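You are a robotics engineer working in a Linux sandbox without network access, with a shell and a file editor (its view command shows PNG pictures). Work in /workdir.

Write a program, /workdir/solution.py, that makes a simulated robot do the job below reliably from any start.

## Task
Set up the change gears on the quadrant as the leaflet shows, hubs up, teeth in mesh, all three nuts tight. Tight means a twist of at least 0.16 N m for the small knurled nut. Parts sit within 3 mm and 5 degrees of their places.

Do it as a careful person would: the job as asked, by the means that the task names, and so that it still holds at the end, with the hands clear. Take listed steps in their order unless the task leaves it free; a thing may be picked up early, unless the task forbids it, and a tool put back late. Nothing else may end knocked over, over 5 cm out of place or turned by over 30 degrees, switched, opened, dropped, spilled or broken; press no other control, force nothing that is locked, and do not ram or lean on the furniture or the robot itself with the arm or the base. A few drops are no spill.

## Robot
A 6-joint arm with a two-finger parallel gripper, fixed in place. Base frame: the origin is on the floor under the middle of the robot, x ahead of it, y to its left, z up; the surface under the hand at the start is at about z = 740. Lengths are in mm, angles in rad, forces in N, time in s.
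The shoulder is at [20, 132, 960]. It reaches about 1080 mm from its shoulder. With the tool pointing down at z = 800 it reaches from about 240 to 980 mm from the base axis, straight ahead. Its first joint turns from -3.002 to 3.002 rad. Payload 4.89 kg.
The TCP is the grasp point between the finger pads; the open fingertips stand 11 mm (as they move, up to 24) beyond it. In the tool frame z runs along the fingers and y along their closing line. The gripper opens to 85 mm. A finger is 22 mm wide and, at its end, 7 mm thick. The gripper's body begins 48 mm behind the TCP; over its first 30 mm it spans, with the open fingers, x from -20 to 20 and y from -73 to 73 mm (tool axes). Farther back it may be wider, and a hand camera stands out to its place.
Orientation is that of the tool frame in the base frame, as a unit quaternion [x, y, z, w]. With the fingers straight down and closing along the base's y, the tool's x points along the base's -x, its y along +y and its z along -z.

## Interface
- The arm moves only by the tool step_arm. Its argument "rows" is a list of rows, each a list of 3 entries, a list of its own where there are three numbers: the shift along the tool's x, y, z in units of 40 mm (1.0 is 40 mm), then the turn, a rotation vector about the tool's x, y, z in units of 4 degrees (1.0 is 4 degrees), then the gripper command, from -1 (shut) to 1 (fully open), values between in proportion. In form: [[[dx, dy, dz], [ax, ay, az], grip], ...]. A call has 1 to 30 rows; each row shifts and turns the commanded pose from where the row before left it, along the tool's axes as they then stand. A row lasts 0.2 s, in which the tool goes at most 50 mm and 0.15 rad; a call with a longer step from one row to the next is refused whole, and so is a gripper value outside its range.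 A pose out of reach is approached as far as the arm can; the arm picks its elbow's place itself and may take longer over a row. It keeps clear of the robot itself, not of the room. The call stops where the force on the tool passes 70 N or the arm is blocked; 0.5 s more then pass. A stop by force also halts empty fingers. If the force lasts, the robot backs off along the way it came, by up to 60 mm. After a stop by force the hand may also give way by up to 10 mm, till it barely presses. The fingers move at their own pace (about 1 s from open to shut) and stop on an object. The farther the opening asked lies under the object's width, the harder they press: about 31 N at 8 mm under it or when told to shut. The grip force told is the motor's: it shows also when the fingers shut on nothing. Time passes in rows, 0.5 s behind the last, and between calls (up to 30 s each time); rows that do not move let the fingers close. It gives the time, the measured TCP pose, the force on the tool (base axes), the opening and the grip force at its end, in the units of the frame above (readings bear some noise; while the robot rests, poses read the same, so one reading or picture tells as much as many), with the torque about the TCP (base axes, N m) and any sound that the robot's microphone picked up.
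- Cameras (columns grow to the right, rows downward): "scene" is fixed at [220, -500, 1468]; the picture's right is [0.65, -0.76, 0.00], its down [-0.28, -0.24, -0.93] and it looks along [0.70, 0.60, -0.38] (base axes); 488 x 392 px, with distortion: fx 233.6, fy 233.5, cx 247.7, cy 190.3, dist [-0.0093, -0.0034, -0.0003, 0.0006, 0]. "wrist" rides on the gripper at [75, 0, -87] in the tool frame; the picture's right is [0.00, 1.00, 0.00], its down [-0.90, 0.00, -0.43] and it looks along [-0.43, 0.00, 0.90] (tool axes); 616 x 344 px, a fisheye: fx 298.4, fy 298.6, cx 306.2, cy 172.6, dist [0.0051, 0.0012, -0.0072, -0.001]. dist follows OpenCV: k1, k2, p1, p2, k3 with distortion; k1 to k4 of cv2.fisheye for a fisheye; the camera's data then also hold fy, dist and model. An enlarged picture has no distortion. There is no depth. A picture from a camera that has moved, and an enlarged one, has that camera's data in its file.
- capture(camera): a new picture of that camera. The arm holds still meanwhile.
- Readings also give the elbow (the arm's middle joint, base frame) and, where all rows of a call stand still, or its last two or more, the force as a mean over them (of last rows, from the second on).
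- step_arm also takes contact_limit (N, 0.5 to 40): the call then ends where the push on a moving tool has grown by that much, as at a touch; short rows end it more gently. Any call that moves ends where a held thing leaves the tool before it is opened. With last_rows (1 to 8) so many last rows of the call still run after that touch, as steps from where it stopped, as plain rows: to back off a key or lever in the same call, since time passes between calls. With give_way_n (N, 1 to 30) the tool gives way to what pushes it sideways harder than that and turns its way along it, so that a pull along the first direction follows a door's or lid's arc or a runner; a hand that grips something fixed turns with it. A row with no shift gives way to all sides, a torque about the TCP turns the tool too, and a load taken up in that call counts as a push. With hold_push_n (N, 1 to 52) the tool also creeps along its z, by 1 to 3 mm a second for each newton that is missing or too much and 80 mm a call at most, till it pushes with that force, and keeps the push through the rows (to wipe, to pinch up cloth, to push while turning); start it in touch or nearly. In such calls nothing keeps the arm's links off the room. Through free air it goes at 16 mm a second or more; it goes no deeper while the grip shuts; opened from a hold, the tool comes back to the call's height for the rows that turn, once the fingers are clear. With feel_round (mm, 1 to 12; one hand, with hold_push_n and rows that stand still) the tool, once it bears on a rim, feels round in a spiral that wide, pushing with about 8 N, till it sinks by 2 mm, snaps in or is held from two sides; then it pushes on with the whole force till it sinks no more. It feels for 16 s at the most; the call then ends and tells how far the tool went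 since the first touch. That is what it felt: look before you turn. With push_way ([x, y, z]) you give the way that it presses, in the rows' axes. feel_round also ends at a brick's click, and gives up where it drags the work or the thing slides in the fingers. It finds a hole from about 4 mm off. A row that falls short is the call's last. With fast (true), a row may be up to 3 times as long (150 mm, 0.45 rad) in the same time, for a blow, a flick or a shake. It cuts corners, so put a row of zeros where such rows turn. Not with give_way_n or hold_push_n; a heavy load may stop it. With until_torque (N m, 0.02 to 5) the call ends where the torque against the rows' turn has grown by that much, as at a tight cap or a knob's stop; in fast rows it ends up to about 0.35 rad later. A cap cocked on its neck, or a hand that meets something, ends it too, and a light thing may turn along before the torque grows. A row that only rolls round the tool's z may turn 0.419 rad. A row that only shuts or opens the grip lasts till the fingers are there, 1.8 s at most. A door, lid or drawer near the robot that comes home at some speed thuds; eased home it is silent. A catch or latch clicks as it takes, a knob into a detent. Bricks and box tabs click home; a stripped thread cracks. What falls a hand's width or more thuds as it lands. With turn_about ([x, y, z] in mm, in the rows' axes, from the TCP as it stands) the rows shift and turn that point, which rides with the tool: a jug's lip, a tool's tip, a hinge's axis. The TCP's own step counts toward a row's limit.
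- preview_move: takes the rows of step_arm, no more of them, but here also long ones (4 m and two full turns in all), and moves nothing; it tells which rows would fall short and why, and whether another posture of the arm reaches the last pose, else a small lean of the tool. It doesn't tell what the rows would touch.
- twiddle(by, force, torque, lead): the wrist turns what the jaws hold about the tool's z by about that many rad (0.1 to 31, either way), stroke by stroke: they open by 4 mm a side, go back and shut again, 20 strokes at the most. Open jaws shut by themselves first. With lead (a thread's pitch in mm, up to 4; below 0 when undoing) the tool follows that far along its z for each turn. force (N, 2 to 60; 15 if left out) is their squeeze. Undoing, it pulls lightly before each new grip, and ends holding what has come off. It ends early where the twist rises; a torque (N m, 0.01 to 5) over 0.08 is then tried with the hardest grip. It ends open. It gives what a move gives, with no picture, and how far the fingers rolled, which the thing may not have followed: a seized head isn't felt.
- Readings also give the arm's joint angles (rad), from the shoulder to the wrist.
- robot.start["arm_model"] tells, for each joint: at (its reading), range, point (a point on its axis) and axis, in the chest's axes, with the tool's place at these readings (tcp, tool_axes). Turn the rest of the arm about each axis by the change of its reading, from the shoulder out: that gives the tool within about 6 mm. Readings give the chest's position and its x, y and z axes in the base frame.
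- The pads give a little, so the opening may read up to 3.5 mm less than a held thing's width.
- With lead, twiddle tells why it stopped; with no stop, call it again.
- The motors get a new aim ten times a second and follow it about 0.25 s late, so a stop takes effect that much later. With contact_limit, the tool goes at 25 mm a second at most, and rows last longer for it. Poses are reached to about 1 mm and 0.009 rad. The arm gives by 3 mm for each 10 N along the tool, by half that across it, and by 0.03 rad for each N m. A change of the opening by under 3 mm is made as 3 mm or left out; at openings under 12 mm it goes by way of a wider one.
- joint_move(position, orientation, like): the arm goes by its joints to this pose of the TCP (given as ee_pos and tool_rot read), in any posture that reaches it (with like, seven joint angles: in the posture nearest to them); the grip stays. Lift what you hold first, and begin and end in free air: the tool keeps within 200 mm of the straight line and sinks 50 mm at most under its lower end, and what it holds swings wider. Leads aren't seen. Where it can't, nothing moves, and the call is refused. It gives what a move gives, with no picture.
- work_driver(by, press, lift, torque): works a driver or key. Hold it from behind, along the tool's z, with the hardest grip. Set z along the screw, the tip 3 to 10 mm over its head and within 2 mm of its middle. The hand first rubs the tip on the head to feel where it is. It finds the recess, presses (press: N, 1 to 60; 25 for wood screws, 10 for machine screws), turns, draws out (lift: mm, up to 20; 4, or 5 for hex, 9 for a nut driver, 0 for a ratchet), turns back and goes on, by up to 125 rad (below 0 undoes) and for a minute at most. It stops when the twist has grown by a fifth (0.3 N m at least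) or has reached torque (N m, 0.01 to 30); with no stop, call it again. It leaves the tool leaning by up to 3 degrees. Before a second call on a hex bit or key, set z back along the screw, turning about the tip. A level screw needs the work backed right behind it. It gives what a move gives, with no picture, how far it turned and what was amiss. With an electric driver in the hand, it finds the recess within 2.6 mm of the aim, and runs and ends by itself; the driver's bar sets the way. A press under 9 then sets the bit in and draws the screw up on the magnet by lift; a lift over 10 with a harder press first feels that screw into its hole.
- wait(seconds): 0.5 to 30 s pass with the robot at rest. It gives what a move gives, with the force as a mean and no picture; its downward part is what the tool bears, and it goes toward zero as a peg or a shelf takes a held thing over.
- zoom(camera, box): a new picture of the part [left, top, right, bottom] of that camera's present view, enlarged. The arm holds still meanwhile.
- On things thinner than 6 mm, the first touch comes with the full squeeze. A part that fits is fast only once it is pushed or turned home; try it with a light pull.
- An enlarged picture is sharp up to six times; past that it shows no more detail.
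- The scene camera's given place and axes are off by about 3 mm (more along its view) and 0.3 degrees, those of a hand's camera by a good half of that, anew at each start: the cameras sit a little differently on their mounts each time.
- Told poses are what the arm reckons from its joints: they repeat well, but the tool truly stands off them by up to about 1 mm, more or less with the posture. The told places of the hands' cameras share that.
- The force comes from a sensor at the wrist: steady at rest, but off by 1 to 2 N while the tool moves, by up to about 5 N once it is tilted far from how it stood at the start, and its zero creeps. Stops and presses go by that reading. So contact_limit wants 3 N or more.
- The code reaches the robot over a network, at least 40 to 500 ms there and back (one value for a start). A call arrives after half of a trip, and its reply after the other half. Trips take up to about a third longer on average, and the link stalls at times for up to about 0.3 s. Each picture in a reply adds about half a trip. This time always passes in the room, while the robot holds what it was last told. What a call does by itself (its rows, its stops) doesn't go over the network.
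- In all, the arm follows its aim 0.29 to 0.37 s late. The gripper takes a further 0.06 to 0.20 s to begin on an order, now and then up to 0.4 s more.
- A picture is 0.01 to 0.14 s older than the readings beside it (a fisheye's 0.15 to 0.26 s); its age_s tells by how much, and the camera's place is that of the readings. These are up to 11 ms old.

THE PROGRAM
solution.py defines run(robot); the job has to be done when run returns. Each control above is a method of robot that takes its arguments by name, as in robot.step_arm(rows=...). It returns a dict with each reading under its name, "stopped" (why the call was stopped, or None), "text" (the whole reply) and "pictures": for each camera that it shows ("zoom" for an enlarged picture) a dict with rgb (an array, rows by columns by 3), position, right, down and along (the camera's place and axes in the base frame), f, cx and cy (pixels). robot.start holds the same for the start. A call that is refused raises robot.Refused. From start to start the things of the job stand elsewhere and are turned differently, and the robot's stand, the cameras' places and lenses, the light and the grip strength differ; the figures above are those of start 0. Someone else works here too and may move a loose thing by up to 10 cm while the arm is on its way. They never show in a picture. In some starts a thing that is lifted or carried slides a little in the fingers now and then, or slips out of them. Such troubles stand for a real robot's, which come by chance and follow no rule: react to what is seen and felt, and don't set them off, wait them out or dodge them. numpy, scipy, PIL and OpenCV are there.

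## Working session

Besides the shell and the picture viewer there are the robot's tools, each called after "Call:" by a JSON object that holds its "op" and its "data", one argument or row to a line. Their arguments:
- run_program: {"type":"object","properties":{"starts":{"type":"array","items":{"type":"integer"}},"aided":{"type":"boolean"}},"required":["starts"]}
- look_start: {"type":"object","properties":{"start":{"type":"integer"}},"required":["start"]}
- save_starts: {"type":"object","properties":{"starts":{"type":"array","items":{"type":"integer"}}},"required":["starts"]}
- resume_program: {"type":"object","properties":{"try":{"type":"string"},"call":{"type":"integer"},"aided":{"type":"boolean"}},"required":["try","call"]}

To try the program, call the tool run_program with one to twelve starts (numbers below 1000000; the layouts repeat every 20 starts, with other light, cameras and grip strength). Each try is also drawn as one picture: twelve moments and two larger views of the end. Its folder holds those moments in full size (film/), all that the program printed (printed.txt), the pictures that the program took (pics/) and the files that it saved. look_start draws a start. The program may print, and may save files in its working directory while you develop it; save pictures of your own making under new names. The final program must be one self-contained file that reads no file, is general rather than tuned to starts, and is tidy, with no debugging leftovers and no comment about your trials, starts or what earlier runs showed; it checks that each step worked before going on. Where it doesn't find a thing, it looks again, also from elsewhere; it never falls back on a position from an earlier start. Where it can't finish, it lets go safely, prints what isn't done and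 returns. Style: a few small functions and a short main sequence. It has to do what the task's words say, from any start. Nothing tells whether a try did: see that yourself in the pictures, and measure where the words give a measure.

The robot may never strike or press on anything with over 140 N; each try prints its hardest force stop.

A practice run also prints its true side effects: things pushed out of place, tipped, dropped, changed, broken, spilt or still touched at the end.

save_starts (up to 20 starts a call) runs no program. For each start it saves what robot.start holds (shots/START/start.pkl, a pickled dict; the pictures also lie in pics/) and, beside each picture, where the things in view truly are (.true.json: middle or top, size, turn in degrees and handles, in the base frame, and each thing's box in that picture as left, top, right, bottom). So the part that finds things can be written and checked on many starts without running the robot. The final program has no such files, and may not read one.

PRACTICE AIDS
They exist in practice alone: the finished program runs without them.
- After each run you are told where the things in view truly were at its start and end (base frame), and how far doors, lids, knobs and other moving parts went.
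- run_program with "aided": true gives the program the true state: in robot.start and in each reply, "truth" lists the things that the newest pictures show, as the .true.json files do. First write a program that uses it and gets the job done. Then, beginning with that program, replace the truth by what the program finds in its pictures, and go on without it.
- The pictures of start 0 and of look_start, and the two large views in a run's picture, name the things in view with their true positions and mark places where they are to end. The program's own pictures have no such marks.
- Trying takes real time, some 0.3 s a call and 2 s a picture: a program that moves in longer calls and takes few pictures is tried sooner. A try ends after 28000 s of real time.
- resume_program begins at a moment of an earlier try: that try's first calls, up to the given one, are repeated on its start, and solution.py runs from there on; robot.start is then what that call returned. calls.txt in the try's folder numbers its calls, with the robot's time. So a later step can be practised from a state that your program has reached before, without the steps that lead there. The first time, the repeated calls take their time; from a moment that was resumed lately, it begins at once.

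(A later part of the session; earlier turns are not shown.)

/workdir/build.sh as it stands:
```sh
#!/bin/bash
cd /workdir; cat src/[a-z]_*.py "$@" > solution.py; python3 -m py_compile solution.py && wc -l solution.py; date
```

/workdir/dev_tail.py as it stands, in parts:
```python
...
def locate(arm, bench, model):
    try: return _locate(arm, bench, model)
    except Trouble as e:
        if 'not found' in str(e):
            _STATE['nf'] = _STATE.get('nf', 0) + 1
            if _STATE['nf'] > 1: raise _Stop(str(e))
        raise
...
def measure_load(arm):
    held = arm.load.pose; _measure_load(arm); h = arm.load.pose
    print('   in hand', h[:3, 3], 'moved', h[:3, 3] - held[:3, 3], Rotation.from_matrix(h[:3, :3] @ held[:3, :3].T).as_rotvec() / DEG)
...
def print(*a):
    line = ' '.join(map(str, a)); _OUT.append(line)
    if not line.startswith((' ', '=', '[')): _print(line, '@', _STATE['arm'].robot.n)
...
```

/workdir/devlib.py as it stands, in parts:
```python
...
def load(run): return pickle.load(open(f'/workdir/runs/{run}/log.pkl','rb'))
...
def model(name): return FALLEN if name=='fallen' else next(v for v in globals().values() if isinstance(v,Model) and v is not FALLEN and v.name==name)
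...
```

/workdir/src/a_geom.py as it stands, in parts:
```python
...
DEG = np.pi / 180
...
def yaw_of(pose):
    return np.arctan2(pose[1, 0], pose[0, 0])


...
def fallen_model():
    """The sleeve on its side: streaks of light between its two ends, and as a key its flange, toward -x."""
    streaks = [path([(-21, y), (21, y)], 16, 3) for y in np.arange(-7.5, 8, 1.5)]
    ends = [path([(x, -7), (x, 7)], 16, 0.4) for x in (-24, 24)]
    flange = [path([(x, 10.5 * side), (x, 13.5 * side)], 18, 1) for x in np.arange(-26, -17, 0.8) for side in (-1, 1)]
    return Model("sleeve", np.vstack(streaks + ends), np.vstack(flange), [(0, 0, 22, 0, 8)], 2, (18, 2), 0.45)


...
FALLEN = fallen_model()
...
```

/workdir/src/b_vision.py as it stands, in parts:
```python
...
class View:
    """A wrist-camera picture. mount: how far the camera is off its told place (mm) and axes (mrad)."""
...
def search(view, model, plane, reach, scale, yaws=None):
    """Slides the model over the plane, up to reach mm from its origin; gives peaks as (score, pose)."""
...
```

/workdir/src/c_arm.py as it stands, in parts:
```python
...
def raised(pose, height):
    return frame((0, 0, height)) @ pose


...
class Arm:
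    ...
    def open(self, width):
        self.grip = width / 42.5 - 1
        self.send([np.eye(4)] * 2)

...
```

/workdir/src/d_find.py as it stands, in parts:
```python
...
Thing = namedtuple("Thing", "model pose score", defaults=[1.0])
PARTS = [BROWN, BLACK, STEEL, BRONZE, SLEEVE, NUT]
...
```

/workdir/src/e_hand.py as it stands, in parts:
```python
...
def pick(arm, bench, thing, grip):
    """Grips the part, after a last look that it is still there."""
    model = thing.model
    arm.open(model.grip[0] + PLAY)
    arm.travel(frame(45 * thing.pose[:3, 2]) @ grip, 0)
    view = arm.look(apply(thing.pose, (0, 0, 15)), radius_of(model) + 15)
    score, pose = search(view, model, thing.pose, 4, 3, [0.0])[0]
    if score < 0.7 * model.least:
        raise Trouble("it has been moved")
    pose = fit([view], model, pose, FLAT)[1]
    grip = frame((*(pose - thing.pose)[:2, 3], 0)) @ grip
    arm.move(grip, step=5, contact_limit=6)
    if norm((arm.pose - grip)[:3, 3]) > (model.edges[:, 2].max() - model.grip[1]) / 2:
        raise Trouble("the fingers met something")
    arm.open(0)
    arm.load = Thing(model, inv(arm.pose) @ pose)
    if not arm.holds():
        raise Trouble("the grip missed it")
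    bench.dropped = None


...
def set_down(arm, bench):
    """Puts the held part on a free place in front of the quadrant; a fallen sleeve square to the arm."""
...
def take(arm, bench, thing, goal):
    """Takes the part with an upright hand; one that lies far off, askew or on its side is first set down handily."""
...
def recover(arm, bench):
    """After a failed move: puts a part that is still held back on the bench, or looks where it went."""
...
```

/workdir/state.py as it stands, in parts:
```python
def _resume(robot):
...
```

```bash
cd /workdir && cut -c1-190 runs/021_start61/out.txt; python3 mkstate.py 019_start115 51 "[0]" "" && ./build.sh state.py dev_tail.py; for s in 112 113 115 116; do echo $s; ls runs/019_start$s/state*; grep -n -i "drop\|=====" runs/019_start$s/out.txt | head -12; done
```

```text
 [2] t142.6 joint_move {} p[793.5, -391.6, 870.7] F[0.2, -0.3, 0.1] M[0.04, 0.02, 0.0] w32.1 g0.0 
===== sleeve call 2
sleeve: resumed
 [5] t147.5 joint_move {} p[793.5, -391.6, 920.7] F[0.5, 0.1, -0.2] M[-0.02, 0.07, 0.0] w44.1 g0.1 
  search sleeve [0.79] [ 774. -362.  740.]
  search sleeve [0.78] [ 772. -359.  740.]
  fit#1 sleeve 0.44 [ 772.89 -358.99  740.67] yaw 16.2 tilt 0.0 
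  fit#2 sleeve 0.48 [ 773.04 -358.72  740.61] yaw 17.0 tilt 0.0 
  fit#3 sleeve 0.45 [ 772.66 -359.08  740.77] yaw 16.1 tilt 0.0 
  fit#4 sleeve 0.48 [ 773.04 -358.72  740.61] yaw 17.0 tilt 0.0 
  fit#5 sleeve 0.45 [ 772.66 -359.08  740.77] yaw 16.1 tilt 0.0 
  fit#6 sleeve 0.46 [ 771.81 -359.75  740.46] yaw 16.6 tilt 0.0 
  fit#7 sleeve 0.48 [ 773.04 -358.72  740.61] yaw 17.0 tilt 0.0 
  fit#8 sleeve 0.45 [ 772.66 -359.08  740.77] yaw 16.1 tilt 0.0 
  fit#9 sleeve 0.46 [ 771.81 -359.75  740.46] yaw 16.6 tilt 0.0 
  fit#10 sleeve 0.46 [ 771.35 -359.14  740.42] yaw 16.5 tilt 0.0 
   key -163.8 4 0.97 0.31 []
  search sleeve [0.59] [ 772. -362.  741.]
  fit#11 sleeve 0.44 [ 772.35 -361.77  740.77] yaw -164.0 tilt 0.0 
 [21] t187.0 step_arm {'contact_limit': 6} p[773.2, -362.0, 766.7] F[0.3, 0.1, 0.9] M[-0.01, 0.05, 0.02] w28.8 g0.1 
 [22] t188.7 step_arm {} p[773.2, -362.0, 766.9] F[0.5, 0.2, 1.1] M[-0.04, 0.06, 0.02] w17.7 g24.8 
 [23] t194.3 step_arm {} p[673.3, -162.2, 802.2] F[0.3, 0.2, 0.4] M[-0.02, 0.05, 0.02] w17.7 g24.9 
 [24] t199.2 step_arm {'contact_limit': 5} p[673.5, -161.9, 767.1] F[0.0, -0.1, 0.5] M[0.01, -0.03, 0.02] w17.7 g25.0 stopped in row 20: TOUCH
 [27] t204.0 joint_move {} p[672.2, -162.3, 817.6] F[-0.1, 0.0, 0.4] M[0.02, -0.01, 0.01] w30.0 g0.1 
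  search sleeve [0.66] [ 669. -162.  740.]
  search sleeve [0.64] [ 674. -162.  740.]
  fit#12 sleeve 0.37 [ 675.08 -162.45  740.38] yaw -116.6 tilt 0.0 
  fit#13 sleeve 0.48 [ 674.9  -162.35  740.42] yaw -117.5 tilt 0.0 
  fit#14 sleeve 0.44 [ 674.86 -162.52  740.24] yaw -115.7 tilt 0.0 
  fit#15 sleeve 0.48 [ 674.9  -162.35  740.42] yaw -117.5 tilt 0.0 
  fit#16 sleeve 0.44 [ 674.86 -162.52  740.24] yaw -115.7 tilt 0.0 
  fit#17 sleeve 0.41 [ 675.3  -163.84  740.19] yaw -116.1 tilt 0.0 
  fit#18 sleeve 0.48 [ 674.9  -162.35  740.42] yaw -117.5 tilt 0.0 
  fit#19 sleeve 0.44 [ 674.86 -162.52  740.24] yaw -115.7 tilt 0.0 
  fit#20 sleeve 0.41 [ 675.3  -163.84  740.19] yaw -116.1 tilt 0.0 
  fit#21 sleeve 0.43 [ 675.22 -163.61  740.1 ] yaw -116.4 tilt 0.0 
   key -116.6 4 0.77 0.34 []
  search sleeve [0.53] [ 674. -163.  740.]
  fit#22 sleeve 0.36 [ 673.87 -162.74  740.55] yaw -116.5 tilt 0.0 
 [39] t236.9 step_arm {'contact_limit': 6} p[664.4, -182.7, 764.9] F[1.9, -0.2, 0.4] M[-0.12, 0.07, 0.24] w29.1 g0.0 
 [40] t238.7 step_arm {} p[664.4, -182.7, 765.0] F[2.0, -0.1, 0.3] M[-0.08, 0.06, 0.23] w18.0 g24.9 
 [41] t243.1 step_arm {} p[696.0, -132.0, 820.5] F[-0.8, -1.1, -0.4] M[0.17, -0.09, -0.04] w18.0 g25.7 
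 [42] t247.9 step_arm {'contact_limit': 5} p[696.3, -132.1, 787.0] F[-1.5, -0.3, 0.7] M[0.18, -0.2, 0.06] w18.0 g24.5 stopped in row 20: TOUCH
 [45] t253.0 joint_move {} p[695.9, -132.2, 836.8] F[-1.0, -0.4, -0.5] M[0.05, -0.07, -0.01] w30.0 g0.0 
  search sleeve [0.85, 0.21, 0.08] [ 690. -145.  740.]
  search sleeve [0.91] [ 690. -146.  740.]
  fit#23 sleeve 0.57 [ 689.58 -145.25  740.52] yaw -116.5 tilt 0.0 
  fit#24 sleeve 0.61 [ 689.56 -145.11  740.51] yaw -116.5 tilt 0.1 
  fit#25 sleeve 0.78 [ 689.71 -146.03  740.5 ] yaw -116.5 tilt 0.1 
   key -77.5 2 1.72 0.8 []
  search sleeve [0.81] [ 689. -146.  741.]
  fit#26 sleeve 0.86 [ 689.35 -146.1   740.7 ] yaw -77.5 tilt 0.1 
 [53] t272.2 step_arm {'contact_limit': 6} p[689.8, -146.8, 785.8] F[0.4, 0.2, 0.6] M[-0.02, 0.05, 0.02] w29.1 g0.0 
 [54] t273.9 step_arm {} p[689.7, -146.8, 785.8] F[0.1, 0.0, 0.7] M[0.03, 0.02, 0.02] w18.0 g24.6 
 [55] t276.5 step_arm {} p[693.5, -191.8, 820.8] F[-0.2, 0.2, -0.1] M[-0.03, -0.02, 0.01] w18.0 g24.9 
 [56] t280.4 step_arm {} p[707.4, -340.1, 884.3] F[0.2, -0.1, 0.4] M[0.02, 0.03, 0.01] w18.0 g24.3 
  fit#27 sleeve 0.80 [ 706.57 -339.57  839.21] yaw -59.9 tilt 0.2 
   in hand [ 0.87  0.11 45.1 ] moved [ 0.17 -0.02 -0.01] [-0.03  0.02 -0.  ]
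 [58] t283.0 step_arm {'contact_limit': 8} p[707.7, -340.7, 874.6] F[0.2, 0.4, 0.7] M[-0.04, 0.02, 0.0] w18.0 g24.7 
 [59] t284.5 step_arm {'contact_limit': 8} p[707.0, -339.8, 868.7] F[0.0, 0.2, 0.2] M[-0.02, 0.0, 0.01] w18.0 g24.8 
 [60] t286.0 step_arm {'contact_limit': 8} p[707.2, -340.0, 864.7] F[-0.3, 0.5, -0.8] M[-0.06, -0.04, 0.01] w18.0 g25.1 
 [61] t287.4 step_arm {'contact_limit': 8} p[707.5, -340.1, 861.6] F[0.1, 0.3, -0.1] M[-0.03, 0.01, 0.01] w18.0 g24.8 
 [62] t292.1 step_arm {'contact_limit': 8} p[707.8, -340.2, 825.4] F[0.9, 0.0, 0.2] M[0.04, 0.14, 0.0] w18.0 g25.0 
 [63] t293.4 step_arm {'contact_limit': 8} p[707.6, -340.3, 822.1] F[0.3, -0.1, 0.4] M[0.02, 0.01, 0.02] w18.0 g24.5 
 [64] t296.5 step_arm {'contact_limit': 8} p[707.6, -340.4, 810.1] F[-0.4, 0.1, 1.6] M[0.03, -0.04, 0.01] w18.0 g24.5 stopped in row 9: TOUCH
 [67] t301.3 joint_move {} p[707.7, -340.3, 859.7] F[0.0, 0.1, 0.2] M[-0.01, 0.0, -0.01] w30.0 g0.0 
  search sleeve [0.89] [ 707. -340.  764.]
  fit#28 sleeve 0.69 [ 706.93 -339.98  765.09] yaw 0.0 tilt 0.1 
  fit#29 sleeve 0.65 [ 706.9  -339.68  765.08] yaw 0.0 tilt 0.0 
  fit#30 sleeve 0.79 [ 706.95 -340.07  764.86] yaw 0.0 tilt 0.1 
  fit#31 sleeve 0.65 [ 706.9  -339.68  765.08] yaw 0.0 tilt 0.0 
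  fit#32 sleeve 0.79 [ 706.95 -340.07  764.86] yaw 0.0 tilt 0.1 
  fit#33 sleeve 0.78 [ 707.08 -339.93  764.93] yaw 0.0 tilt 0.1 
   key -60.0 3 2.41 1.07 []
DONE
cpu 8
1025 solution.py
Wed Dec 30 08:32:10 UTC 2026
112
runs/019_start112/state_100.pkl
runs/019_start112/state_51.pkl
runs/019_start112/state_82.pkl
19:drop sleeve on brown gear state 51 [(756.0, 109)]
36:drop brown gear on nut state 82 [(760.0, 13)]
49:drop bronze gear on steel gear state 100 [(751.0, 0)]
113
runs/019_start113/state_50.pkl
runs/019_start113/state_82.pkl
20:drop sleeve on bronze gear state 50 [(761.0, 126)]
45:drop black gear on steel gear state 82 [(766.0, 25)]
115
runs/019_start115/state_51.pkl
runs/019_start115/state_70.pkl
19:drop sleeve on bronze gear state 51 [(752.0, 96)]
33:drop black gear on nut state 70 [(761.0, 16)]
116
runs/019_start116/state_53.pkl
19:drop sleeve on black gear state 53 [(753.0, 94)]
```

View /workdir/runs/021_start61/film.png

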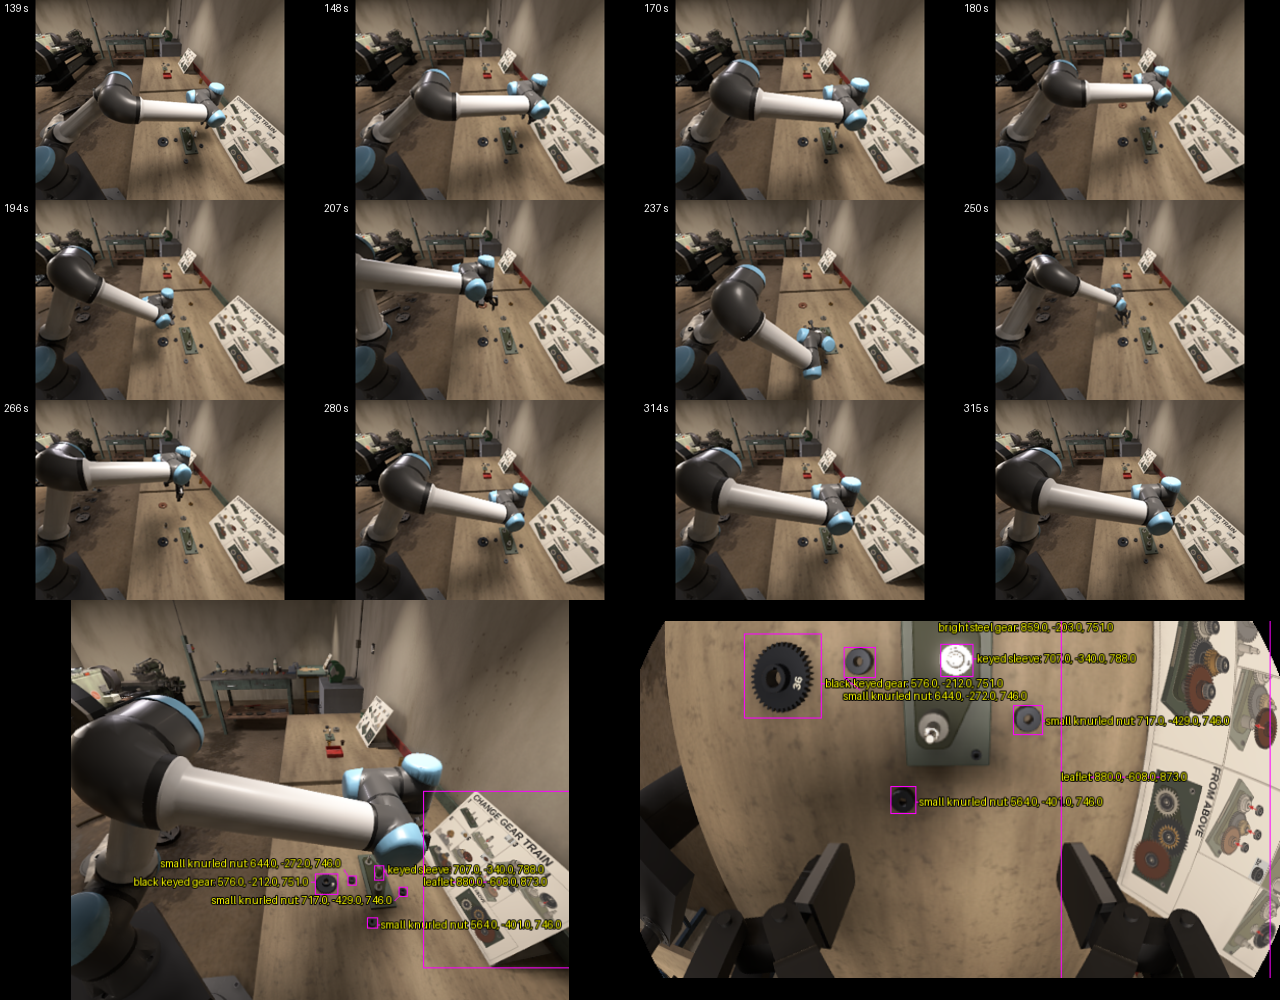

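Call:
{"op": "resume_program", "data": {
  "try": "019_start115",
  "call": 51
}}

```text
start 115: the program ran to its end; ended at 294 s after 75 calls; force stops 0; side effects: none; picture: runs/022_start115/film.png
truly, at the start (base frame, mm): keyed sleeve middle [653.0, -506.0, 764.0], turned -64.0 degrees; bright steel gear middle [923.0, -264.0, 751.0], turned 94.0 degrees; black keyed gear middle [829.0, -385.0, 751.0], turned -16.0 degrees; bronze keyed gear middle [603.0, -235.0, 751.0], turned 179.0 degrees; brown fibre gear middle [839.0, -7.0, 751.0], turned 3.0 degrees; small knurled nut middle [790.0, -466.0, 746.0], turned 139.0 degrees; small knurled nut middle [543.0, -407.0, 746.0], turned -48.0 degrees; small knurled nut middle [529.0, -346.0, 746.0], turned 33.0 degrees
truly, at the end (base frame, mm): keyed sleeve middle [707.0, -340.0, 788.0], turned -19.0 degrees; bright steel gear middle [923.0, -264.0, 751.0], turned 94.0 degrees; black keyed gear middle [829.0, -385.0, 751.0], turned -16.0 degrees; bronze keyed gear middle [603.0, -235.0, 751.0], turned 179.0 degrees; brown fibre gear middle [839.0, -7.0, 751.0], turned 3.0 degrees; small knurled nut middle [790.0, -466.0, 746.0], turned 139.0 degrees; small knurled nut middle [543.0, -407.0, 746.0], turned -48.0 degrees; small knurled nut middle [529.0, -346.0, 746.0], turned 33.0 degrees; leaflet middle [894.0, -590.0, 873.0], turned -142.0 degrees
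sleeve: resumed @ 2
DONE @ 75
cpu 11 @ 75
```

```bash
cd /workdir && python3 mkstate.py 019_start116 53 "[0]" "" && ./build.sh state.py dev_tail.py
```

```text
1025 solution.py
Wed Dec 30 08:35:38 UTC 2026
```

Call:
{"op": "resume_program", "data": {
  "try": "019_start116",
  "call": 53
}}

```text
start 116: the program ran to its end; ended at 285 s after 78 calls; force stops 0; side effects: none; picture: runs/023_start116/film.png
truly, at the start (base frame, mm): keyed sleeve middle [814.0, -212.0, 764.0], turned -92.0 degrees; bright steel gear middle [782.0, -461.0, 751.0], turned 50.0 degrees; black keyed gear middle [556.0, -511.0, 751.0], turned 91.0 degrees; bronze keyed gear middle [936.0, -150.0, 751.0], turned -47.0 degrees; brown fibre gear middle [879.0, -274.0, 751.0], turned -46.0 degrees; small knurled nut middle [677.0, -244.0, 746.0], turned 111.0 degrees; small knurled nut middle [667.0, -627.0, 746.0], turned 148.0 degrees; small knurled nut middle [608.0, -235.0, 746.0], turned -172.0 degrees
truly, at the end (base frame, mm): keyed sleeve middle [707.0, -339.0, 788.0], turned 117.0 degrees; bright steel gear middle [782.0, -461.0, 751.0], turned 50.0 degrees; black keyed gear middle [556.0, -511.0, 751.0], turned 91.0 degrees; bronze keyed gear middle [936.0, -150.0, 751.0], turned -47.0 degrees; brown fibre gear middle [879.0, -274.0, 751.0], turned -46.0 degrees; small knurled nut middle [677.0, -244.0, 746.0], turned 111.0 degrees; small knurled nut middle [667.0, -627.0, 746.0], turned 148.0 degrees; small knurled nut middle [608.0, -235.0, 746.0], turned -172.0 degrees; leaflet middle [942.0, -539.0, 873.0], turned -140.0 degrees
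sleeve: resumed @ 2
sleeve: the arm was stopped on its way @ 41
DONE @ 78
cpu 15 @ 78
```

```bash
cd /workdir && python3 mkstate.py 019_start112 51 "[0]" "" && ./build.sh state.py dev_tail.py
```

```text
1025 solution.py
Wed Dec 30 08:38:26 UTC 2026
```

Call:
{"op": "resume_program", "data": {
  "try": "019_start112",
  "call": 51
}}

```text
start 112: the program ran to its end; ended at 434 s after 82 calls; force stops 0; side effects: none; picture: runs/024_start112/film.png
truly, at the start (base frame, mm): keyed sleeve middle [503.0, -274.0, 764.0], turned 137.0 degrees; bright steel gear middle [647.0, -4.0, 751.0], turned 149.0 degrees; black keyed gear middle [778.0, -339.0, 751.0], turned 25.0 degrees; bronze keyed gear middle [722.0, -211.0, 751.0], turned -128.0 degrees; brown fibre gear middle [550.0, -193.0, 751.0], turned 57.0 degrees; small knurled nut middle [707.0, -486.0, 746.0], turned 80.0 degrees; small knurled nut middle [356.0, -563.0, 746.0], turned -71.0 degrees; small knurled nut middle [447.0, -426.0, 746.0], turned -103.0 degrees
truly, at the end (base frame, mm): keyed sleeve middle [567.0, -254.0, 756.0], turned -111.0 degrees; bright steel gear middle [647.0, -4.0, 751.0], turned 149.0 degrees; black keyed gear middle [778.0, -339.0, 751.0], turned 25.0 degrees; bronze keyed gear middle [722.0, -211.0, 751.0], turned -128.0 degrees; brown fibre gear middle [550.0, -192.0, 751.0], turned 57.0 degrees; small knurled nut middle [707.0, -486.0, 746.0], turned 80.0 degrees; small knurled nut middle [356.0, -563.0, 746.0], turned -71.0 degrees; small knurled nut middle [447.0, -426.0, 746.0], turned -103.0 degrees; gear grease tin middle [530.0, -955.0, 775.0], turned -35.0 degrees
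sleeve: resumed @ 2
sleeve: the sleeve was not found @ 38
FAILED _Stop('the sleeve was not found') @ 82
cpu 142 @ 82
```

```bash
cd /workdir && python3 mkstate.py 019_start113 50 "[0]" "" && ./build.sh state.py dev_tail.py
```

```text
1025 solution.py
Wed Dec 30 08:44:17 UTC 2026
```

Call:
{"op": "resume_program", "data": {
  "try": "019_start113",
  "call": 50
}}

```text
start 113: the program ran to its end; ended at 326 s after 96 calls; force stops 0; side effects: none; picture: runs/025_start113/film.png
truly, at the start (base frame, mm): keyed sleeve middle [802.0, -383.0, 764.0], turned -153.0 degrees; bright steel gear middle [796.0, -81.0, 751.0], turned 142.0 degrees; black keyed gear middle [535.0, -370.0, 751.0], turned -96.0 degrees; bronze keyed gear middle [890.0, -99.0, 751.0], turned 115.0 degrees; brown fibre gear middle [924.0, -288.0, 751.0], turned -162.0 degrees; small knurled nut middle [616.0, -502.0, 746.0], turned 64.0 degrees; small knurled nut middle [656.0, -249.0, 746.0], turned 15.0 degrees; small knurled nut middle [811.0, -459.0, 746.0], turned 20.0 degrees
truly, at the end (base frame, mm): keyed sleeve middle [742.0, -304.0, 788.0], turned 120.0 degrees; bright steel gear middle [796.0, -81.0, 751.0], turned 142.0 degrees; black keyed gear middle [535.0, -370.0, 751.0], turned -96.0 degrees; bronze keyed gear middle [890.0, -101.0, 751.0], turned 113.0 degrees; brown fibre gear middle [924.0, -288.0, 751.0], turned -162.0 degrees; small knurled nut middle [616.0, -502.0, 746.0], turned 64.0 degrees; small knurled nut middle [656.0, -249.0, 746.0], turned 15.0 degrees; small knurled nut middle [811.0, -459.0, 746.0], turned 20.0 degrees; leaflet middle [909.0, -570.0, 873.0], turned -138.0 degrees
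sleeve: resumed @ 2
sleeve: the fingers met something @ 21
DONE @ 96
cpu 15 @ 96
```

```bash
cd /workdir && grep -v "fit#" runs/023_start116/out.txt | cut -c1-330 | sed -n 1,36p; echo; cut -c1-200 runs/024_start112/out.txt | head -40; echo;  grep -v "fit#" runs/025_start113/out.txt | cut -c1-200 | sed -n 1,30p; ls runs/024_start112/pics | head -8
```

```text
 [2] t123.4 joint_move {} p[535.1, -528.8, 869.9] F[0.2, -0.1, -0.5] M[0.0, 0.03, 0.01] w43.9 g0.2 
===== sleeve call 2
sleeve: resumed
 [5] t127.5 joint_move {} p[535.1, -529.0, 919.8] F[0.0, -0.1, -0.5] M[0.04, -0.01, 0.0] w56.0 g0.1 
  search sleeve [0.63] [ 525. -454.  740.]
  search sleeve [0.66] [ 525. -456.  740.]
   key 64.5 4 0.94 0.31 []
  search sleeve [0.45] [ 521. -456.  740.]
 [21] t166.6 step_arm {'contact_limit': 6} p[521.3, -455.4, 765.0] F[0.1, -0.1, -0.1] M[0.0, 0.02, 0.02] w29.2 g0.1 
 [22] t168.0 step_arm {} p[521.3, -455.4, 765.1] F[-0.1, 0.0, 0.2] M[0.03, 0.0, 0.02] w17.6 g38.4 
 [23] t170.9 step_arm {} p[441.8, -391.2, 800.0] F[0.2, -0.3, -0.4] M[0.06, 0.03, 0.02] w17.6 g38.8 
 [24] t175.6 step_arm {'contact_limit': 5} p[441.9, -391.6, 765.4] F[0.2, 0.1, 0.6] M[0.02, 0.01, 0.01] w17.6 g38.5 stopped in row 20: TOUCH
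 [27] t179.7 joint_move {} p[442.0, -391.5, 815.4] F[0.1, -0.2, -0.3] M[0.03, 0.03, 0.02] w29.6 g0.1 
  search sleeve [0.73] [ 448. -389.  741.]
  search sleeve [0.69] [ 446. -388.  741.]
   key 30.9 4 0.47 0.13 []
  search sleeve [0.52] [ 445. -391.  741.]
 [39] t208.3 step_arm {'contact_limit': 6} p[464.2, -378.8, 766.0] F[0.9, 0.0, -1.7] M[-0.05, 0.22, -0.04] w29.2 g0.0 
 [40] t209.8 step_arm {} p[464.2, -378.8, 766.1] F[0.9, -0.2, -1.6] M[-0.06, 0.19, -0.03] w17.9 g39.2 
 [41] t213.7 step_arm {} p[411.2, -416.2, 821.4] F[1.1, -1.0, 0.5] M[0.07, 0.16, 0.1] w0.0 g24.3 stopped in row 17: the held thing left the tool; the commanded pose is now the measured one
sleeve: the arm was stopped on its way
 [44] t217.8 joint_move {} p[411.5, -417.0, 871.3] F[0.7, -1.4, 0.4] M[0.11, 0.1, 0.1] w12.0 g0.0 
  search sleeve [0.92, 0.04] [ 425. -408.  740.]
  search sleeve [0.91] [ 425. -408.  740.]
   key 32.9 3 1.65 1.41 []
  search sleeve [0.79] [ 424. -409.  740.]
 [58] t248.3 step_arm {'contact_limit': 6} p[424.8, -408.3, 786.0] F[0.3, -0.3, 0.4] M[0.04, 0.05, 0.01] w29.2 g0.1 
 [59] t249.8 step_arm {} p[424.7, -408.3, 786.0] F[0.2, -0.2, 0.5] M[0.03, 0.02, 0.01] w17.9 g38.2 
 [60] t252.5 step_arm {} p[515.7, -385.9, 821.4] F[-0.3, -0.3, -0.7] M[0.03, -0.04, -0.01] w17.9 g39.8 
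 [61] t256.7 step_arm {} p[706.1, -337.7, 885.0] F[0.0, -0.2, -0.8] M[0.02, -0.01, -0.01] w17.9 g39.0 
   in hand [-0.29  0.04 45.25] moved [ 0.22 -0.22 -0.37] [ 0.   -0.58 -0.  ]
 [63] t258.5 step_arm {'contact_limit': 8} p[707.1, -338.4, 876.4] F[0.0, -0.1, -0.3] M[0.0, 0.0, 0.02] w17.9 g38.5 
 [64] t259.7 step_arm {'contact_limit': 8} p[707.1, -338.7, 869.2] F[-0.3, -0.1, -0.4] M[0.01, -0.05, 0.0] w17.9 g38.9 
 [65] t260.7 step_arm {'contact_limit': 8} p[707.2, -338.6, 865.7] F[0.3, 0.0, -0.6] M[0.0, 0.02, 0.0] w17.9 g38.9 
 [66] t261.8 step_arm {'contact_limit': 8} p[706.7, -339.1, 862.8] F[-0.3, -0.5, -0.4] M[0.07, -0.03, 0.01] w17.9 g38.8 
 [67] t266.2 step_arm {'contact_limit': 8} p[706.9, -338.9, 826.0] F[1.1, -1.0, -0.2] M[0.04, 0.02, 0.0] w17.9 g38.3 

 [2] t130.6 joint_move {} p[576.5, -184.0, 868.8] F[0.2, 0.4, 0.3] M[-0.04, 0.04, 0.0] w44.0 g0.1 
===== sleeve call 2
sleeve: resumed
 [5] t135.5 joint_move {} p[576.4, -183.8, 918.7] F[0.5, -0.1, -0.2] M[0.02, 0.08, 0.0] w56.0 g0.0 
  search sleeve [0.18, 0.12, 0.01] [ 646. -643.  740.]
sleeve: the sleeve was not found
 [41] t273.4 joint_move {} p[213.9, -837.4, 1083.2] F[0.6, 0.0, -0.2] M[0.02, 0.09, 0.0] w85.2 g0.2 
  search sleeve [0.19, 0.11, 0.08] [ 646. -643.  740.]
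Traceback (most recent call last):
  File "solution.py", line 991, in locate
    try: return _locate(arm, bench, model)
                ~~~~~~~^^^^^^^^^^^^^^^^^^^
  File "solution.py", line 609, in locate
    raise Trouble(f"the {model.name} was not found")
<run_path>.Trouble: the sleeve was not found

During handling of the above exception, another exception occurred:

Traceback (most recent call last):
  File "solution.py", line 1023, in run
    try: _run(_Spy(robot)); print('DONE')
         ~~~~^^^^^^^^^^^^^
  File "solution.py", line 944, in run
    do_step(arm,bench,step)
    ~~~~~~~^^^^^^^^^^^^^^^^
  File "solution.py", line 978, in do_step
    return _attempt(arm, bench, step)
  File "solution.py", line 906, in do_step
    bench.fitted[step.name] = (fit_nut if step.model is NUT else fit_part)(arm, bench, step, go > 0)
                              ~~~~~~~~~~~~~~~~~~~~~~~~~~~~~~~~~~~~~~~~~~~~^^^^^^^^^^^^^^^^^^^^^^^^^^
  File "solution.py", line 949, in g
    return f(*a)
  File "solution.py", line 859, in fit_part
    put_on(arm, bench, step, thing or locate(arm, bench, step.model))
                                      ~~~~~~^^^^^^^^^^^^^^^^^^^^^^^^
  File "solution.py", line 995, in locate
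    if _STATE['nf'] > 1: raise _Stop(str(e))
                         ^^^^^^^^^^^^^^^^^^^
<run_path>._Stop: the sleeve was not found


 [2] t115.3 joint_move {} p[905.3, -71.8, 870.7] F[0.0, 0.0, -0.4] M[0.0, 0.0, 0.0] w43.9 g0.0 
===== sleeve call 2
sleeve: resumed
 [5] t119.7 joint_move {} p[905.2, -71.6, 920.4] F[-0.1, 0.1, -0.5] M[-0.01, -0.01, 0.0] w55.9 g0.0 
  search sleeve [0.52] [879. -67. 740.]
  search sleeve [0.55] [876. -66. 740.]
   key 94.4 4 0.88 0.2 []
  search sleeve [0.43] [875. -69. 739.]
 [21] t159.2 step_arm {'contact_limit': 6} p[874.6, -69.3, 772.8] F[-0.9, 0.0, 1.5] M[0.03, -0.06, 0.01] w28.3 g0.1 stopped in row 10: TOUCH
sleeve: the fingers met something
 [24] t163.3 joint_move {} p[875.0, -68.2, 822.9] F[0.4, -0.1, -0.7] M[0.03, 0.06, 0.0] w40.4 g0.0 
  search sleeve [0.51] [877. -68. 740.]
  search sleeve [0.55] [877. -66. 740.]
   key 92.5 4 0.87 0.27 []
  search sleeve [0.41] [874. -69. 740.]
 [40] t203.0 step_arm {'contact_limit': 6} p[874.2, -68.6, 771.5] F[-0.2, -0.3, -1.1] M[0.04, -0.02, 0.0] w29.5 g0.0 stopped in row 10: TOUCH
 [41] t204.5 step_arm {} p[874.3, -68.1, 771.9] F[0.0, -0.3, -0.1] M[0.06, -0.03, -0.01] w20.4 g39.4 
 [42] t207.5 step_arm {} p[813.7, 15.8, 808.6] F[-0.1, 0.0, -0.9] M[0.01, -0.01, 0.0] w20.4 g39.3 
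 [43] t212.4 step_arm {'contact_limit': 5} p[813.8, 16.3, 771.9] F[0.0, -0.4, 0.5] M[0.02, -0.03, -0.01] w20.4 g38.9 stopped in row 21: TOUCH
 [46] t216.5 joint_move {} p[813.7, 16.3, 821.8] F[-0.1, 0.2, -0.2] M[-0.03, -0.02, 0.0] w31.9 g0.1 
  search sleeve [0.54] [802.  15. 741.]
  search sleeve [0.55] [804.  14. 741.]
   key 73.3 4 0.76 0.18 []
  search sleeve [0.61] [803.  14. 740.]
 [58] t244.2 step_arm {'contact_limit': 6} p[810.9, 34.1, 764.5] F[0.3, -1.1, 0.1] M[0.0, -0.05, -0.04] w29.5 g0.0 
 [59] t245.9 step_arm {} p[811.0, 34.0, 764.8] F[0.4, -1.5, 0.4] M[-0.05, -0.05, -0.04] w18.8 g38.2 
 [60] t250.2 step_arm {} p[792.4, -17.0, 819.7] F[-1.2, 3.0, -0.5] M[-0.3, -0.14, -0.19] w18.8 g39.5 
 [61] t254.9 step_arm {'contact_limit': 5} p[792.1, -16.3, 786.0] F[-1.6, 1.7, 1.6] M[-0.26, -0.16, -0.2] w18.0 g38.4 stopped in row 21: TOUCH
 [64] t259.2 joint_move {} p[791.1, -16.0, 835.6] F[-1.6, 2.6, 0.2] M[-0.25, -0.18, -0.22] w30.0 g0.0 
  search sleeve [0.83, 0.22, 0.12] [799.  -2. 741.]
078_zoom.json
078_zoom.png
081_zoom.json
081_zoom.png
083_zoom.json
083_zoom.png
086_zoom.json
086_zoom.png
```

```bash
cd /workdir && cat devlib.py; cat > t11.py <<'E'
import sys,pickle,cv2,numpy as np
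exec(open('src/a_geom.py').read()+open('src/b_vision.py').read()+open('src/c_arm.py').read()+open('src/d_find.py').read())
L=pickle.load(open('runs/024_start112/log.pkl','rb'))
e=[x for x in L if x['kind']=='scan'][0]
p=dict(e['pics'][0]); p['rgb']=cv2.imdecode(p['rgb'],1)
v=View(p,p['told'],e['mount'])
cv2.imwrite('v/a.png',p['rgb'][...,::-1])
for s,po in search(v,FALLEN,e['plane'],135,2.0): print(round(s,2),po[:3,3].round(),round(yaw_of(po)/DEG))
E
python3 t11.py
```

```text
import glob,pickle,sys,time,os
for f in sorted(glob.glob('/workdir/src/[a-z]_*.py')): exec(compile(open(f).read(),f,'exec'))
from mont import mont
np.set_printoptions(precision=2,suppress=True,linewidth=200)
def draw(view,model,pose,im=None,col=(0,255,0),up=1):
    if im is None:
        im=np.clip(255*(view.picture['rgb'][...,::-1]/255.)**0.7,0,255).astype(np.uint8).copy()
        if up>1: im=cv2.resize(im,None,fx=up,fy=up,interpolation=cv2.INTER_CUBIC)
    if model is None or pose is None: return im
    e=outline(model,inv(pose)[:3]@view.camera()[:,3])
    if model.key is not None: e=np.vstack([e,model.key])
    for a in (view.pixels(pose,e[:,:3])+.5)*up-.5:
        if np.abs(a).max()<5000: cv2.circle(im,tuple(int(v) for v in np.round(a*16)),14,col,-1,cv2.LINE_AA,4)
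    return im
def ps(p): return f"{p[:3,3].round(2)} yaw {yaw_of(p)/DEG:.1f} tilt {tilt_of(p)/DEG:.1f}"
def load(run): return pickle.load(open(f'/workdir/runs/{run}/log.pkl','rb'))
def views(e,mount=None):
    m=e['mount'].copy() if mount is None else mount
    return [View(dict(p,rgb=cv2.imdecode(p['rgb'],1)),p['told'] if 'told' in p else np.vstack([np.transpose([p[n] for n in ('right','down','along','position')]),(0,0,0,1)]),m) for p in e['pics']]
def model(name): return FALLEN if name=='fallen' else next(v for v in globals().values() if isinstance(v,Model) and v is not FALLEN and v.name==name)
def drawfit(view,m,pose,w=0.3):
    im=draw(view,None,None)
    e=outline(m,inv(pose)[:3]@view.camera()[:,3]); px,ac,cl=probe(view,pose,e,w)
    for a,c in zip(view.pixels(pose,e[:,:3]),cl):
        if np.abs(a).max()<5000: cv2.circle(im,tuple(int(v) for v in np.round(a*16)),14,(0,255,0) if c else (0,0,255),-1,cv2.LINE_AA,4)
    return im
0.43 [ 622. -279.  740.] -135
0.42 [ 620. -310.  740.] -135
0.41 [ 574. -267.  740.] -55
0.31 [ 645. -293.  740.] -45
0.3 [ 654. -284.  740.] -35
0.29 [ 552. -342.  740.] -135
```

View /workdir/v/a.png

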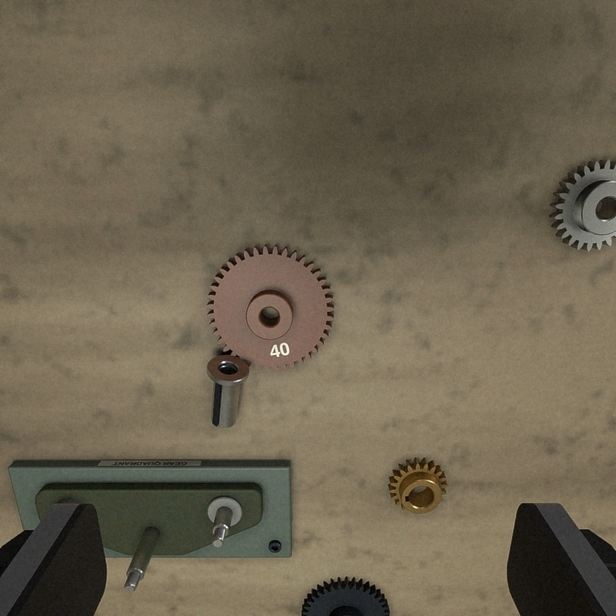

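```bash
cd /workdir && sed -i 's/2, (18, 2), 0.45)/2, (18, 2), 0.37)/' src/a_geom.py && grep -n "0.37" src/a_geom.py && python3 mkstate.py 019_start112 51 "[0]" "" && ./build.sh state.py dev_tail.py
```

```text
98:    return Model("sleeve", np.vstack(streaks + ends), np.vstack(flange), [(0, 0, 22, 0, 8)], 2, (18, 2), 0.37)
1025 solution.py
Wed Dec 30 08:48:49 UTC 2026
```

Call:
{"op": "resume_program", "data": {
  "try": "019_start112",
  "call": 51
}}

```text
start 112: the program ran to its end; ended at 427 s after 121 calls; force stops 0; side effects: none; picture: runs/026_start112/film.png
truly, at the start (base frame, mm): keyed sleeve middle [503.0, -274.0, 764.0], turned 137.0 degrees; bright steel gear middle [647.0, -4.0, 751.0], turned 149.0 degrees; black keyed gear middle [778.0, -339.0, 751.0], turned 25.0 degrees; bronze keyed gear middle [722.0, -211.0, 751.0], turned -128.0 degrees; brown fibre gear middle [550.0, -193.0, 751.0], turned 57.0 degrees; small knurled nut middle [707.0, -486.0, 746.0], turned 80.0 degrees; small knurled nut middle [356.0, -563.0, 746.0], turned -71.0 degrees; small knurled nut middle [447.0, -426.0, 746.0], turned -103.0 degrees
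truly, at the end (base frame, mm): keyed sleeve middle [567.0, -254.0, 756.0], turned -111.0 degrees; bright steel gear middle [647.0, -4.0, 751.0], turned 149.0 degrees; black keyed gear middle [778.0, -339.0, 751.0], turned 25.0 degrees; bronze keyed gear middle [722.0, -211.0, 751.0], turned -128.0 degrees; brown fibre gear middle [550.0, -192.0, 751.0], turned 57.0 degrees; small knurled nut middle [707.0, -486.0, 746.0], turned 80.0 degrees; small knurled nut middle [356.0, -563.0, 746.0], turned -71.0 degrees; small knurled nut middle [447.0, -426.0, 746.0], turned -103.0 degrees
sleeve: resumed @ 2
sleeve: it has been moved @ 26
sleeve: it has been moved @ 44
sleeve: it has been moved @ 68
sleeve: it has been moved @ 92
sleeve: it has been moved @ 116
FAILED Trouble('the sleeve could not be fitted') @ 121
cpu 33 @ 121
```

```bash
cd /workdir && grep -v "fit#" runs/026_start112/out.txt | cut -c1-200 | sed -n 1,40p; python3 mkstate.py 019_start113 82 "[2]" "black gear"; grep -n "" runs/019_start113/out.txt | sed -n 15,50p | cut -c1-160
```

```text
 [2] t130.6 joint_move {} p[576.5, -184.0, 868.8] F[0.2, 0.4, 0.3] M[-0.04, 0.04, 0.0] w44.0 g0.1 
===== sleeve call 2
sleeve: resumed
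 [5] t135.5 joint_move {} p[576.4, -183.8, 918.7] F[0.7, -0.3, -0.4] M[0.04, 0.11, 0.0] w56.0 g0.0 
  search sleeve [0.36] [ 567. -256.  740.]
  search sleeve [0.38] [ 567. -256.  740.]
  search sleeve [0.34] [ 565. -258.  740.]
  search sleeve [0.53] [ 566. -255.  740.]
   key -54.9 4 1.13 0.32 []
  search sleeve [0.22] [ 568. -258.  740.]
sleeve: it has been moved
 [29] t195.7 joint_move {} p[566.4, -254.9, 860.5] F[0.4, -0.1, -0.1] M[0.01, 0.06, 0.01] w41.2 g0.1 
  search sleeve [0.37] [ 568. -259.  740.]
  search sleeve [0.38] [ 567. -257.  740.]
   key -56.1 4 1.26 0.34 []
  search sleeve [0.24] [ 568. -258.  740.]
sleeve: it has been moved
 [47] t238.7 joint_move {} p[565.6, -255.0, 860.6] F[0.1, 0.0, -0.2] M[0.0, 0.03, 0.01] w41.2 g0.0 
  search sleeve [0.37] [ 567. -257.  740.]
  search sleeve [0.4] [ 568. -259.  740.]
  search sleeve [0.36] [ 565. -258.  740.]
  search sleeve [0.53] [ 566. -255.  740.]
   key -53.8 4 1.04 0.32 []
  search sleeve [0.24] [ 567. -258.  740.]
sleeve: it has been moved
 [71] t300.2 joint_move {} p[565.5, -255.3, 859.8] F[0.2, -0.3, 0.4] M[0.05, 0.02, 0.0] w40.8 g0.0 
  search sleeve [0.36] [ 567. -257.  740.]
  search sleeve [0.38] [ 567. -257.  740.]
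  search sleeve [0.34] [ 565. -258.  740.]
  search sleeve [0.53] [ 567. -254.  740.]
   key -53.8 4 1.24 0.33 []
  search sleeve [0.24] [ 567. -258.  740.]
sleeve: it has been moved
 [95] t362.2 joint_move {} p[566.8, -254.8, 860.0] F[0.0, 0.0, 0.4] M[0.0, 0.0, 0.0] w41.2 g0.0 
  search sleeve [0.35] [ 572. -258.  740.]
  search sleeve [0.41] [ 567. -256.  740.]
  search sleeve [0.32] [ 565. -258.  740.]
  search sleeve [0.53] [ 564. -257.  740.]
   key -52.1 4 1.07 0.39 []
  search sleeve [0.22] [ 568. -258.  740.]
15: [43] t98.4 step_arm {'contact_limit': 6} p[801.6, -383.0, 785.9] F[0.3, 0.1, 0.6] M[-0.02, 0.04, 0.03] w28.8 g0.1 
16: [44] t99.9 step_arm {} p[801.6, -383.0, 786.1] F[0.1, 0.6, 0.6] M[-0.05, 0.01, 0.02] w18.0 g39.3 
17: [45] t101.8 step_arm {} p[804.3, -375.0, 821.0] F[-0.1, -0.2, -0.8] M[0.04, -0.02, -0.01] w18.0 g38.7 
18: [46] t107.1 step_arm {} p[886.3, -128.7, 821.1] F[-0.2, -0.4, -0.9] M[0.06, -0.03, 0.02] w18.0 g38.6 
19: [50] t113.3 joint_move {} p[905.1, -71.7, 870.8] F[0.0, -0.4, -0.2] M[0.05, 0.0, -0.01] w43.9 g0.1 
20:drop sleeve on bronze gear state 50 [(761.0, 126)]
21:  search bronze gear [0.47] [890. -98. 740.]
22:  search bronze gear [0.56] [890. -99. 740.]
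23:  fit#11 bronze gear 0.45 [889.89 -98.93 739.78] yaw -46.7 tilt 0.0 
24:  fit#12 bronze gear 0.68 [890.48 -97.98 739.84] yaw -46.7 tilt 0.0 
25:  fit#13 bronze gear 0.68 [889.87 -98.95 739.79] yaw -46.7 tilt 0.0 
26:   key 115.3 2 1.35 0.51 [115.0]
27:  search bronze gear [0.53] [890. -99. 740.]
28:  fit#14 bronze gear 0.56 [889.63 -98.78 739.71] yaw 115.4 tilt 0.0 
29: [62] t133.1 step_arm {'contact_limit': 6} p[890.1, -98.8, 791.1] F[-0.3, -0.2, -0.3] M[0.03, -0.04, -0.01] w40.8 g0.2 stopped in row 9: TOUCH
30:skip bronze gear the fingers met something
31: [65] t137.2 joint_move {} p[889.9, -98.8, 841.3] F[-0.1, 0.4, -0.3] M[-0.05, -0.02, 0.0] w52.8 g0.1 
32:  search black gear [0.6] [ 536. -369.  740.]
33:  search black gear [0.61] [ 534. -369.  740.]
34:  fit#16 black gear 0.62 [ 535.08 -369.17  740.2 ] yaw -46.3 tilt 0.0 
35:  fit#17 black gear 0.90 [ 535.77 -369.28  740.22] yaw -46.4 tilt 0.1 
36:  fit#18 black gear 0.91 [ 535.   -369.16  740.05] yaw -46.3 tilt 0.0 
37:   key -96.3 2 1.74 0.27 [-96.0]
38:  search black gear [0.76] [ 535. -369.  740.]
39:  fit#19 black gear 0.79 [ 534.83 -369.22  740.12] yaw -96.4 tilt 0.1 
40: [75] t159.7 step_arm {'contact_limit': 6} p[534.7, -369.7, 776.3] F[-0.1, 0.3, 0.4] M[-0.04, -0.01, 0.02] w40.8 g0.1 
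41: [76] t161.5 step_arm {} p[534.7, -369.7, 776.3] F[-0.3, -0.4, 0.7] M[0.03, -0.02, 0.0] w30.0 g38.7 
42: [77] t163.6 step_arm {} p[553.7, -350.1, 811.5] F[-0.4, -0.1, -3.4] M[0.0, -0.07, 0.01] w30.0 g38.8 
43: [78] t169.9 step_arm {} p[796.6, -98.5, 810.9] F[-0.2, -0.1, -3.3] M[0.03, -0.02, 0.01] w30.0 g39.2 
44: [82] t175.9 joint_move {} p[837.9, -55.5, 860.6] F[-0.1, 0.4, -0.1] M[-0.06, -0.02, 0.01] w56.4 g0.1 
45:drop black gear on steel gear state 82 [(766.0, 25)]
46:  search brown gear [0.75] [ 925. -287.  740.]
47:  search brown gear [0.71] [ 925. -287.  740.]
48:  fit#21 brown gear 0.70 [ 924.6  -287.01  740.03] yaw -44.5 tilt 0.1 
49:  search brown gear [0.73] [ 924. -287.  740.]
50:  fit#22 brown gear 0.69 [ 923.64 -287.05  739.81] yaw -44.7 tilt 0.0 
```

```bash
cd /workdir && python3 - <<'E'
p='src/e_hand.py'; s=open(p).read()
old='''    if score < 0.7 * model.least:
'''
new='''    if score < 0.7 * model.least and model is not FALLEN:
'''
assert old in s
open(p,'w').write(s.replace(old,new))
E
cat > dev_take.py <<'E'
def run(robot):
    arm,bench=_resume(robot)
    m={m.name:m for m in PARTS}[_NAME]
    bench.dropped=Thing(m,raised(arm.pose,0))
    for go in range(3):
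        try:
            recover(arm,bench)
            take(arm,bench,locate(arm,bench,m),None)
            measure_load(arm); set_down(arm,bench); return
        except Trouble as e: print('trouble',e)
E
python3 mkstate.py 019_start112 51 "[0]" "" && ./build.sh state.py dev_tail.py
```

```text
1025 solution.py
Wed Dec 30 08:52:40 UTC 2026
```

Call:
{"op": "resume_program", "data": {
  "try": "019_start112",
  "call": 51
}}

```text
start 112: the program ran to its end; ended at 500 s after 149 calls; force stops 0; side effects: none; picture: runs/027_start112/film.png
truly, at the start (base frame, mm): keyed sleeve middle [503.0, -274.0, 764.0], turned 137.0 degrees; bright steel gear middle [647.0, -4.0, 751.0], turned 149.0 degrees; black keyed gear middle [778.0, -339.0, 751.0], turned 25.0 degrees; bronze keyed gear middle [722.0, -211.0, 751.0], turned -128.0 degrees; brown fibre gear middle [550.0, -193.0, 751.0], turned 57.0 degrees; small knurled nut middle [707.0, -486.0, 746.0], turned 80.0 degrees; small knurled nut middle [356.0, -563.0, 746.0], turned -71.0 degrees; small knurled nut middle [447.0, -426.0, 746.0], turned -103.0 degrees
truly, at the end (base frame, mm): keyed sleeve middle [576.0, -245.0, 751.0], turned -98.0 degrees; bright steel gear middle [647.0, -4.0, 751.0], turned 149.0 degrees; black keyed gear middle [778.0, -339.0, 751.0], turned 25.0 degrees; bronze keyed gear middle [722.0, -211.0, 751.0], turned -128.0 degrees; brown fibre gear middle [550.0, -191.0, 751.0], turned 57.0 degrees; small knurled nut middle [707.0, -486.0, 746.0], turned 80.0 degrees; small knurled nut middle [356.0, -563.0, 746.0], turned -71.0 degrees; small knurled nut middle [447.0, -426.0, 746.0], turned -103.0 degrees
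sleeve: resumed @ 2
sleeve: it has been moved @ 69
sleeve: the arm was stopped on its way @ 87
sleeve: the fingers met something @ 106
sleeve: the fingers met something @ 125
sleeve: the fingers met something @ 144
FAILED Trouble('the sleeve could not be fitted') @ 149
cpu 39 @ 149
```

```bash
cd /workdir && python3 mkstate.py 019_start113 82 "[2]" "black gear"; echo "_NAME='black gear'" >> state.py; ./build.sh state.py dev_take.py dev_tail.py
```

```text
1036 solution.py
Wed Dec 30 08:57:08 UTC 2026
```

Call:
{"op": "resume_program", "data": {
  "try": "019_start113",
  "call": 82
}}

```text
start 113: the program ran to its end; ended at 329 s after 42 calls; force stops 0; side effects: none; picture: runs/028_start113/film.png
truly, at the start (base frame, mm): keyed sleeve middle [802.0, -383.0, 764.0], turned -153.0 degrees; bright steel gear middle [796.0, -81.0, 751.0], turned 142.0 degrees; black keyed gear middle [535.0, -370.0, 751.0], turned -96.0 degrees; bronze keyed gear middle [890.0, -99.0, 751.0], turned 115.0 degrees; brown fibre gear middle [924.0, -288.0, 751.0], turned -162.0 degrees; small knurled nut middle [616.0, -502.0, 746.0], turned 64.0 degrees; small knurled nut middle [656.0, -249.0, 746.0], turned 15.0 degrees; small knurled nut middle [811.0, -459.0, 746.0], turned 20.0 degrees
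truly, at the end (base frame, mm): bright steel gear middle [796.0, -81.0, 751.0], turned 142.0 degrees; black keyed gear middle [725.0, -145.0, 751.0], turned -101.0 degrees; brown fibre gear middle [924.0, -288.0, 751.0], turned -162.0 degrees; small knurled nut middle [616.0, -502.0, 746.0], turned 64.0 degrees; small knurled nut middle [656.0, -249.0, 746.0], turned 15.0 degrees; small knurled nut middle [811.0, -459.0, 746.0], turned 20.0 degrees
trouble the arm was stopped on its way @ 20
DONE @ 42
cpu 197 @ 42
```

```bash
cd /workdir && python3 mkstate.py 019_start112 82 "[2]" "brown gear"; echo "_NAME='brown gear'" >> state.py; ./build.sh state.py dev_take.py dev_tail.py
```

```text
1036 solution.py
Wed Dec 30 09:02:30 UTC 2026
```

Call:
{"op": "resume_program", "data": {
  "try": "019_start112",
  "call": 82
}}

```text
start 112: the program ran to its end; ended at 324 s after 39 calls; force stops 0; side effects: none; picture: runs/029_start112/film.png
truly, at the start (base frame, mm): keyed sleeve middle [503.0, -274.0, 764.0], turned 137.0 degrees; bright steel gear middle [647.0, -4.0, 751.0], turned 149.0 degrees; black keyed gear middle [778.0, -339.0, 751.0], turned 25.0 degrees; bronze keyed gear middle [722.0, -211.0, 751.0], turned -128.0 degrees; brown fibre gear middle [550.0, -193.0, 751.0], turned 57.0 degrees; small knurled nut middle [707.0, -486.0, 746.0], turned 80.0 degrees; small knurled nut middle [356.0, -563.0, 746.0], turned -71.0 degrees; small knurled nut middle [447.0, -426.0, 746.0], turned -103.0 degrees
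truly, at the end (base frame, mm): keyed sleeve middle [525.0, -348.0, 753.0], turned 120.0 degrees; bright steel gear middle [683.0, 45.0, 751.0], turned 149.0 degrees; black keyed gear middle [778.0, -339.0, 751.0], turned 25.0 degrees; brown fibre gear middle [459.0, -516.0, 751.0], turned 58.0 degrees; small knurled nut middle [707.0, -487.0, 746.0], turned 80.0 degrees; small knurled nut middle [356.0, -563.0, 746.0], turned -71.0 degrees; small knurled nut middle [447.0, -426.0, 746.0], turned -103.0 degrees; leaflet middle [803.0, -612.0, 873.0], turned -140.0 degrees; gear grease tin middle [530.0, -955.0, 775.0], turned -35.0 degrees
DONE @ 39
cpu 110 @ 39
```

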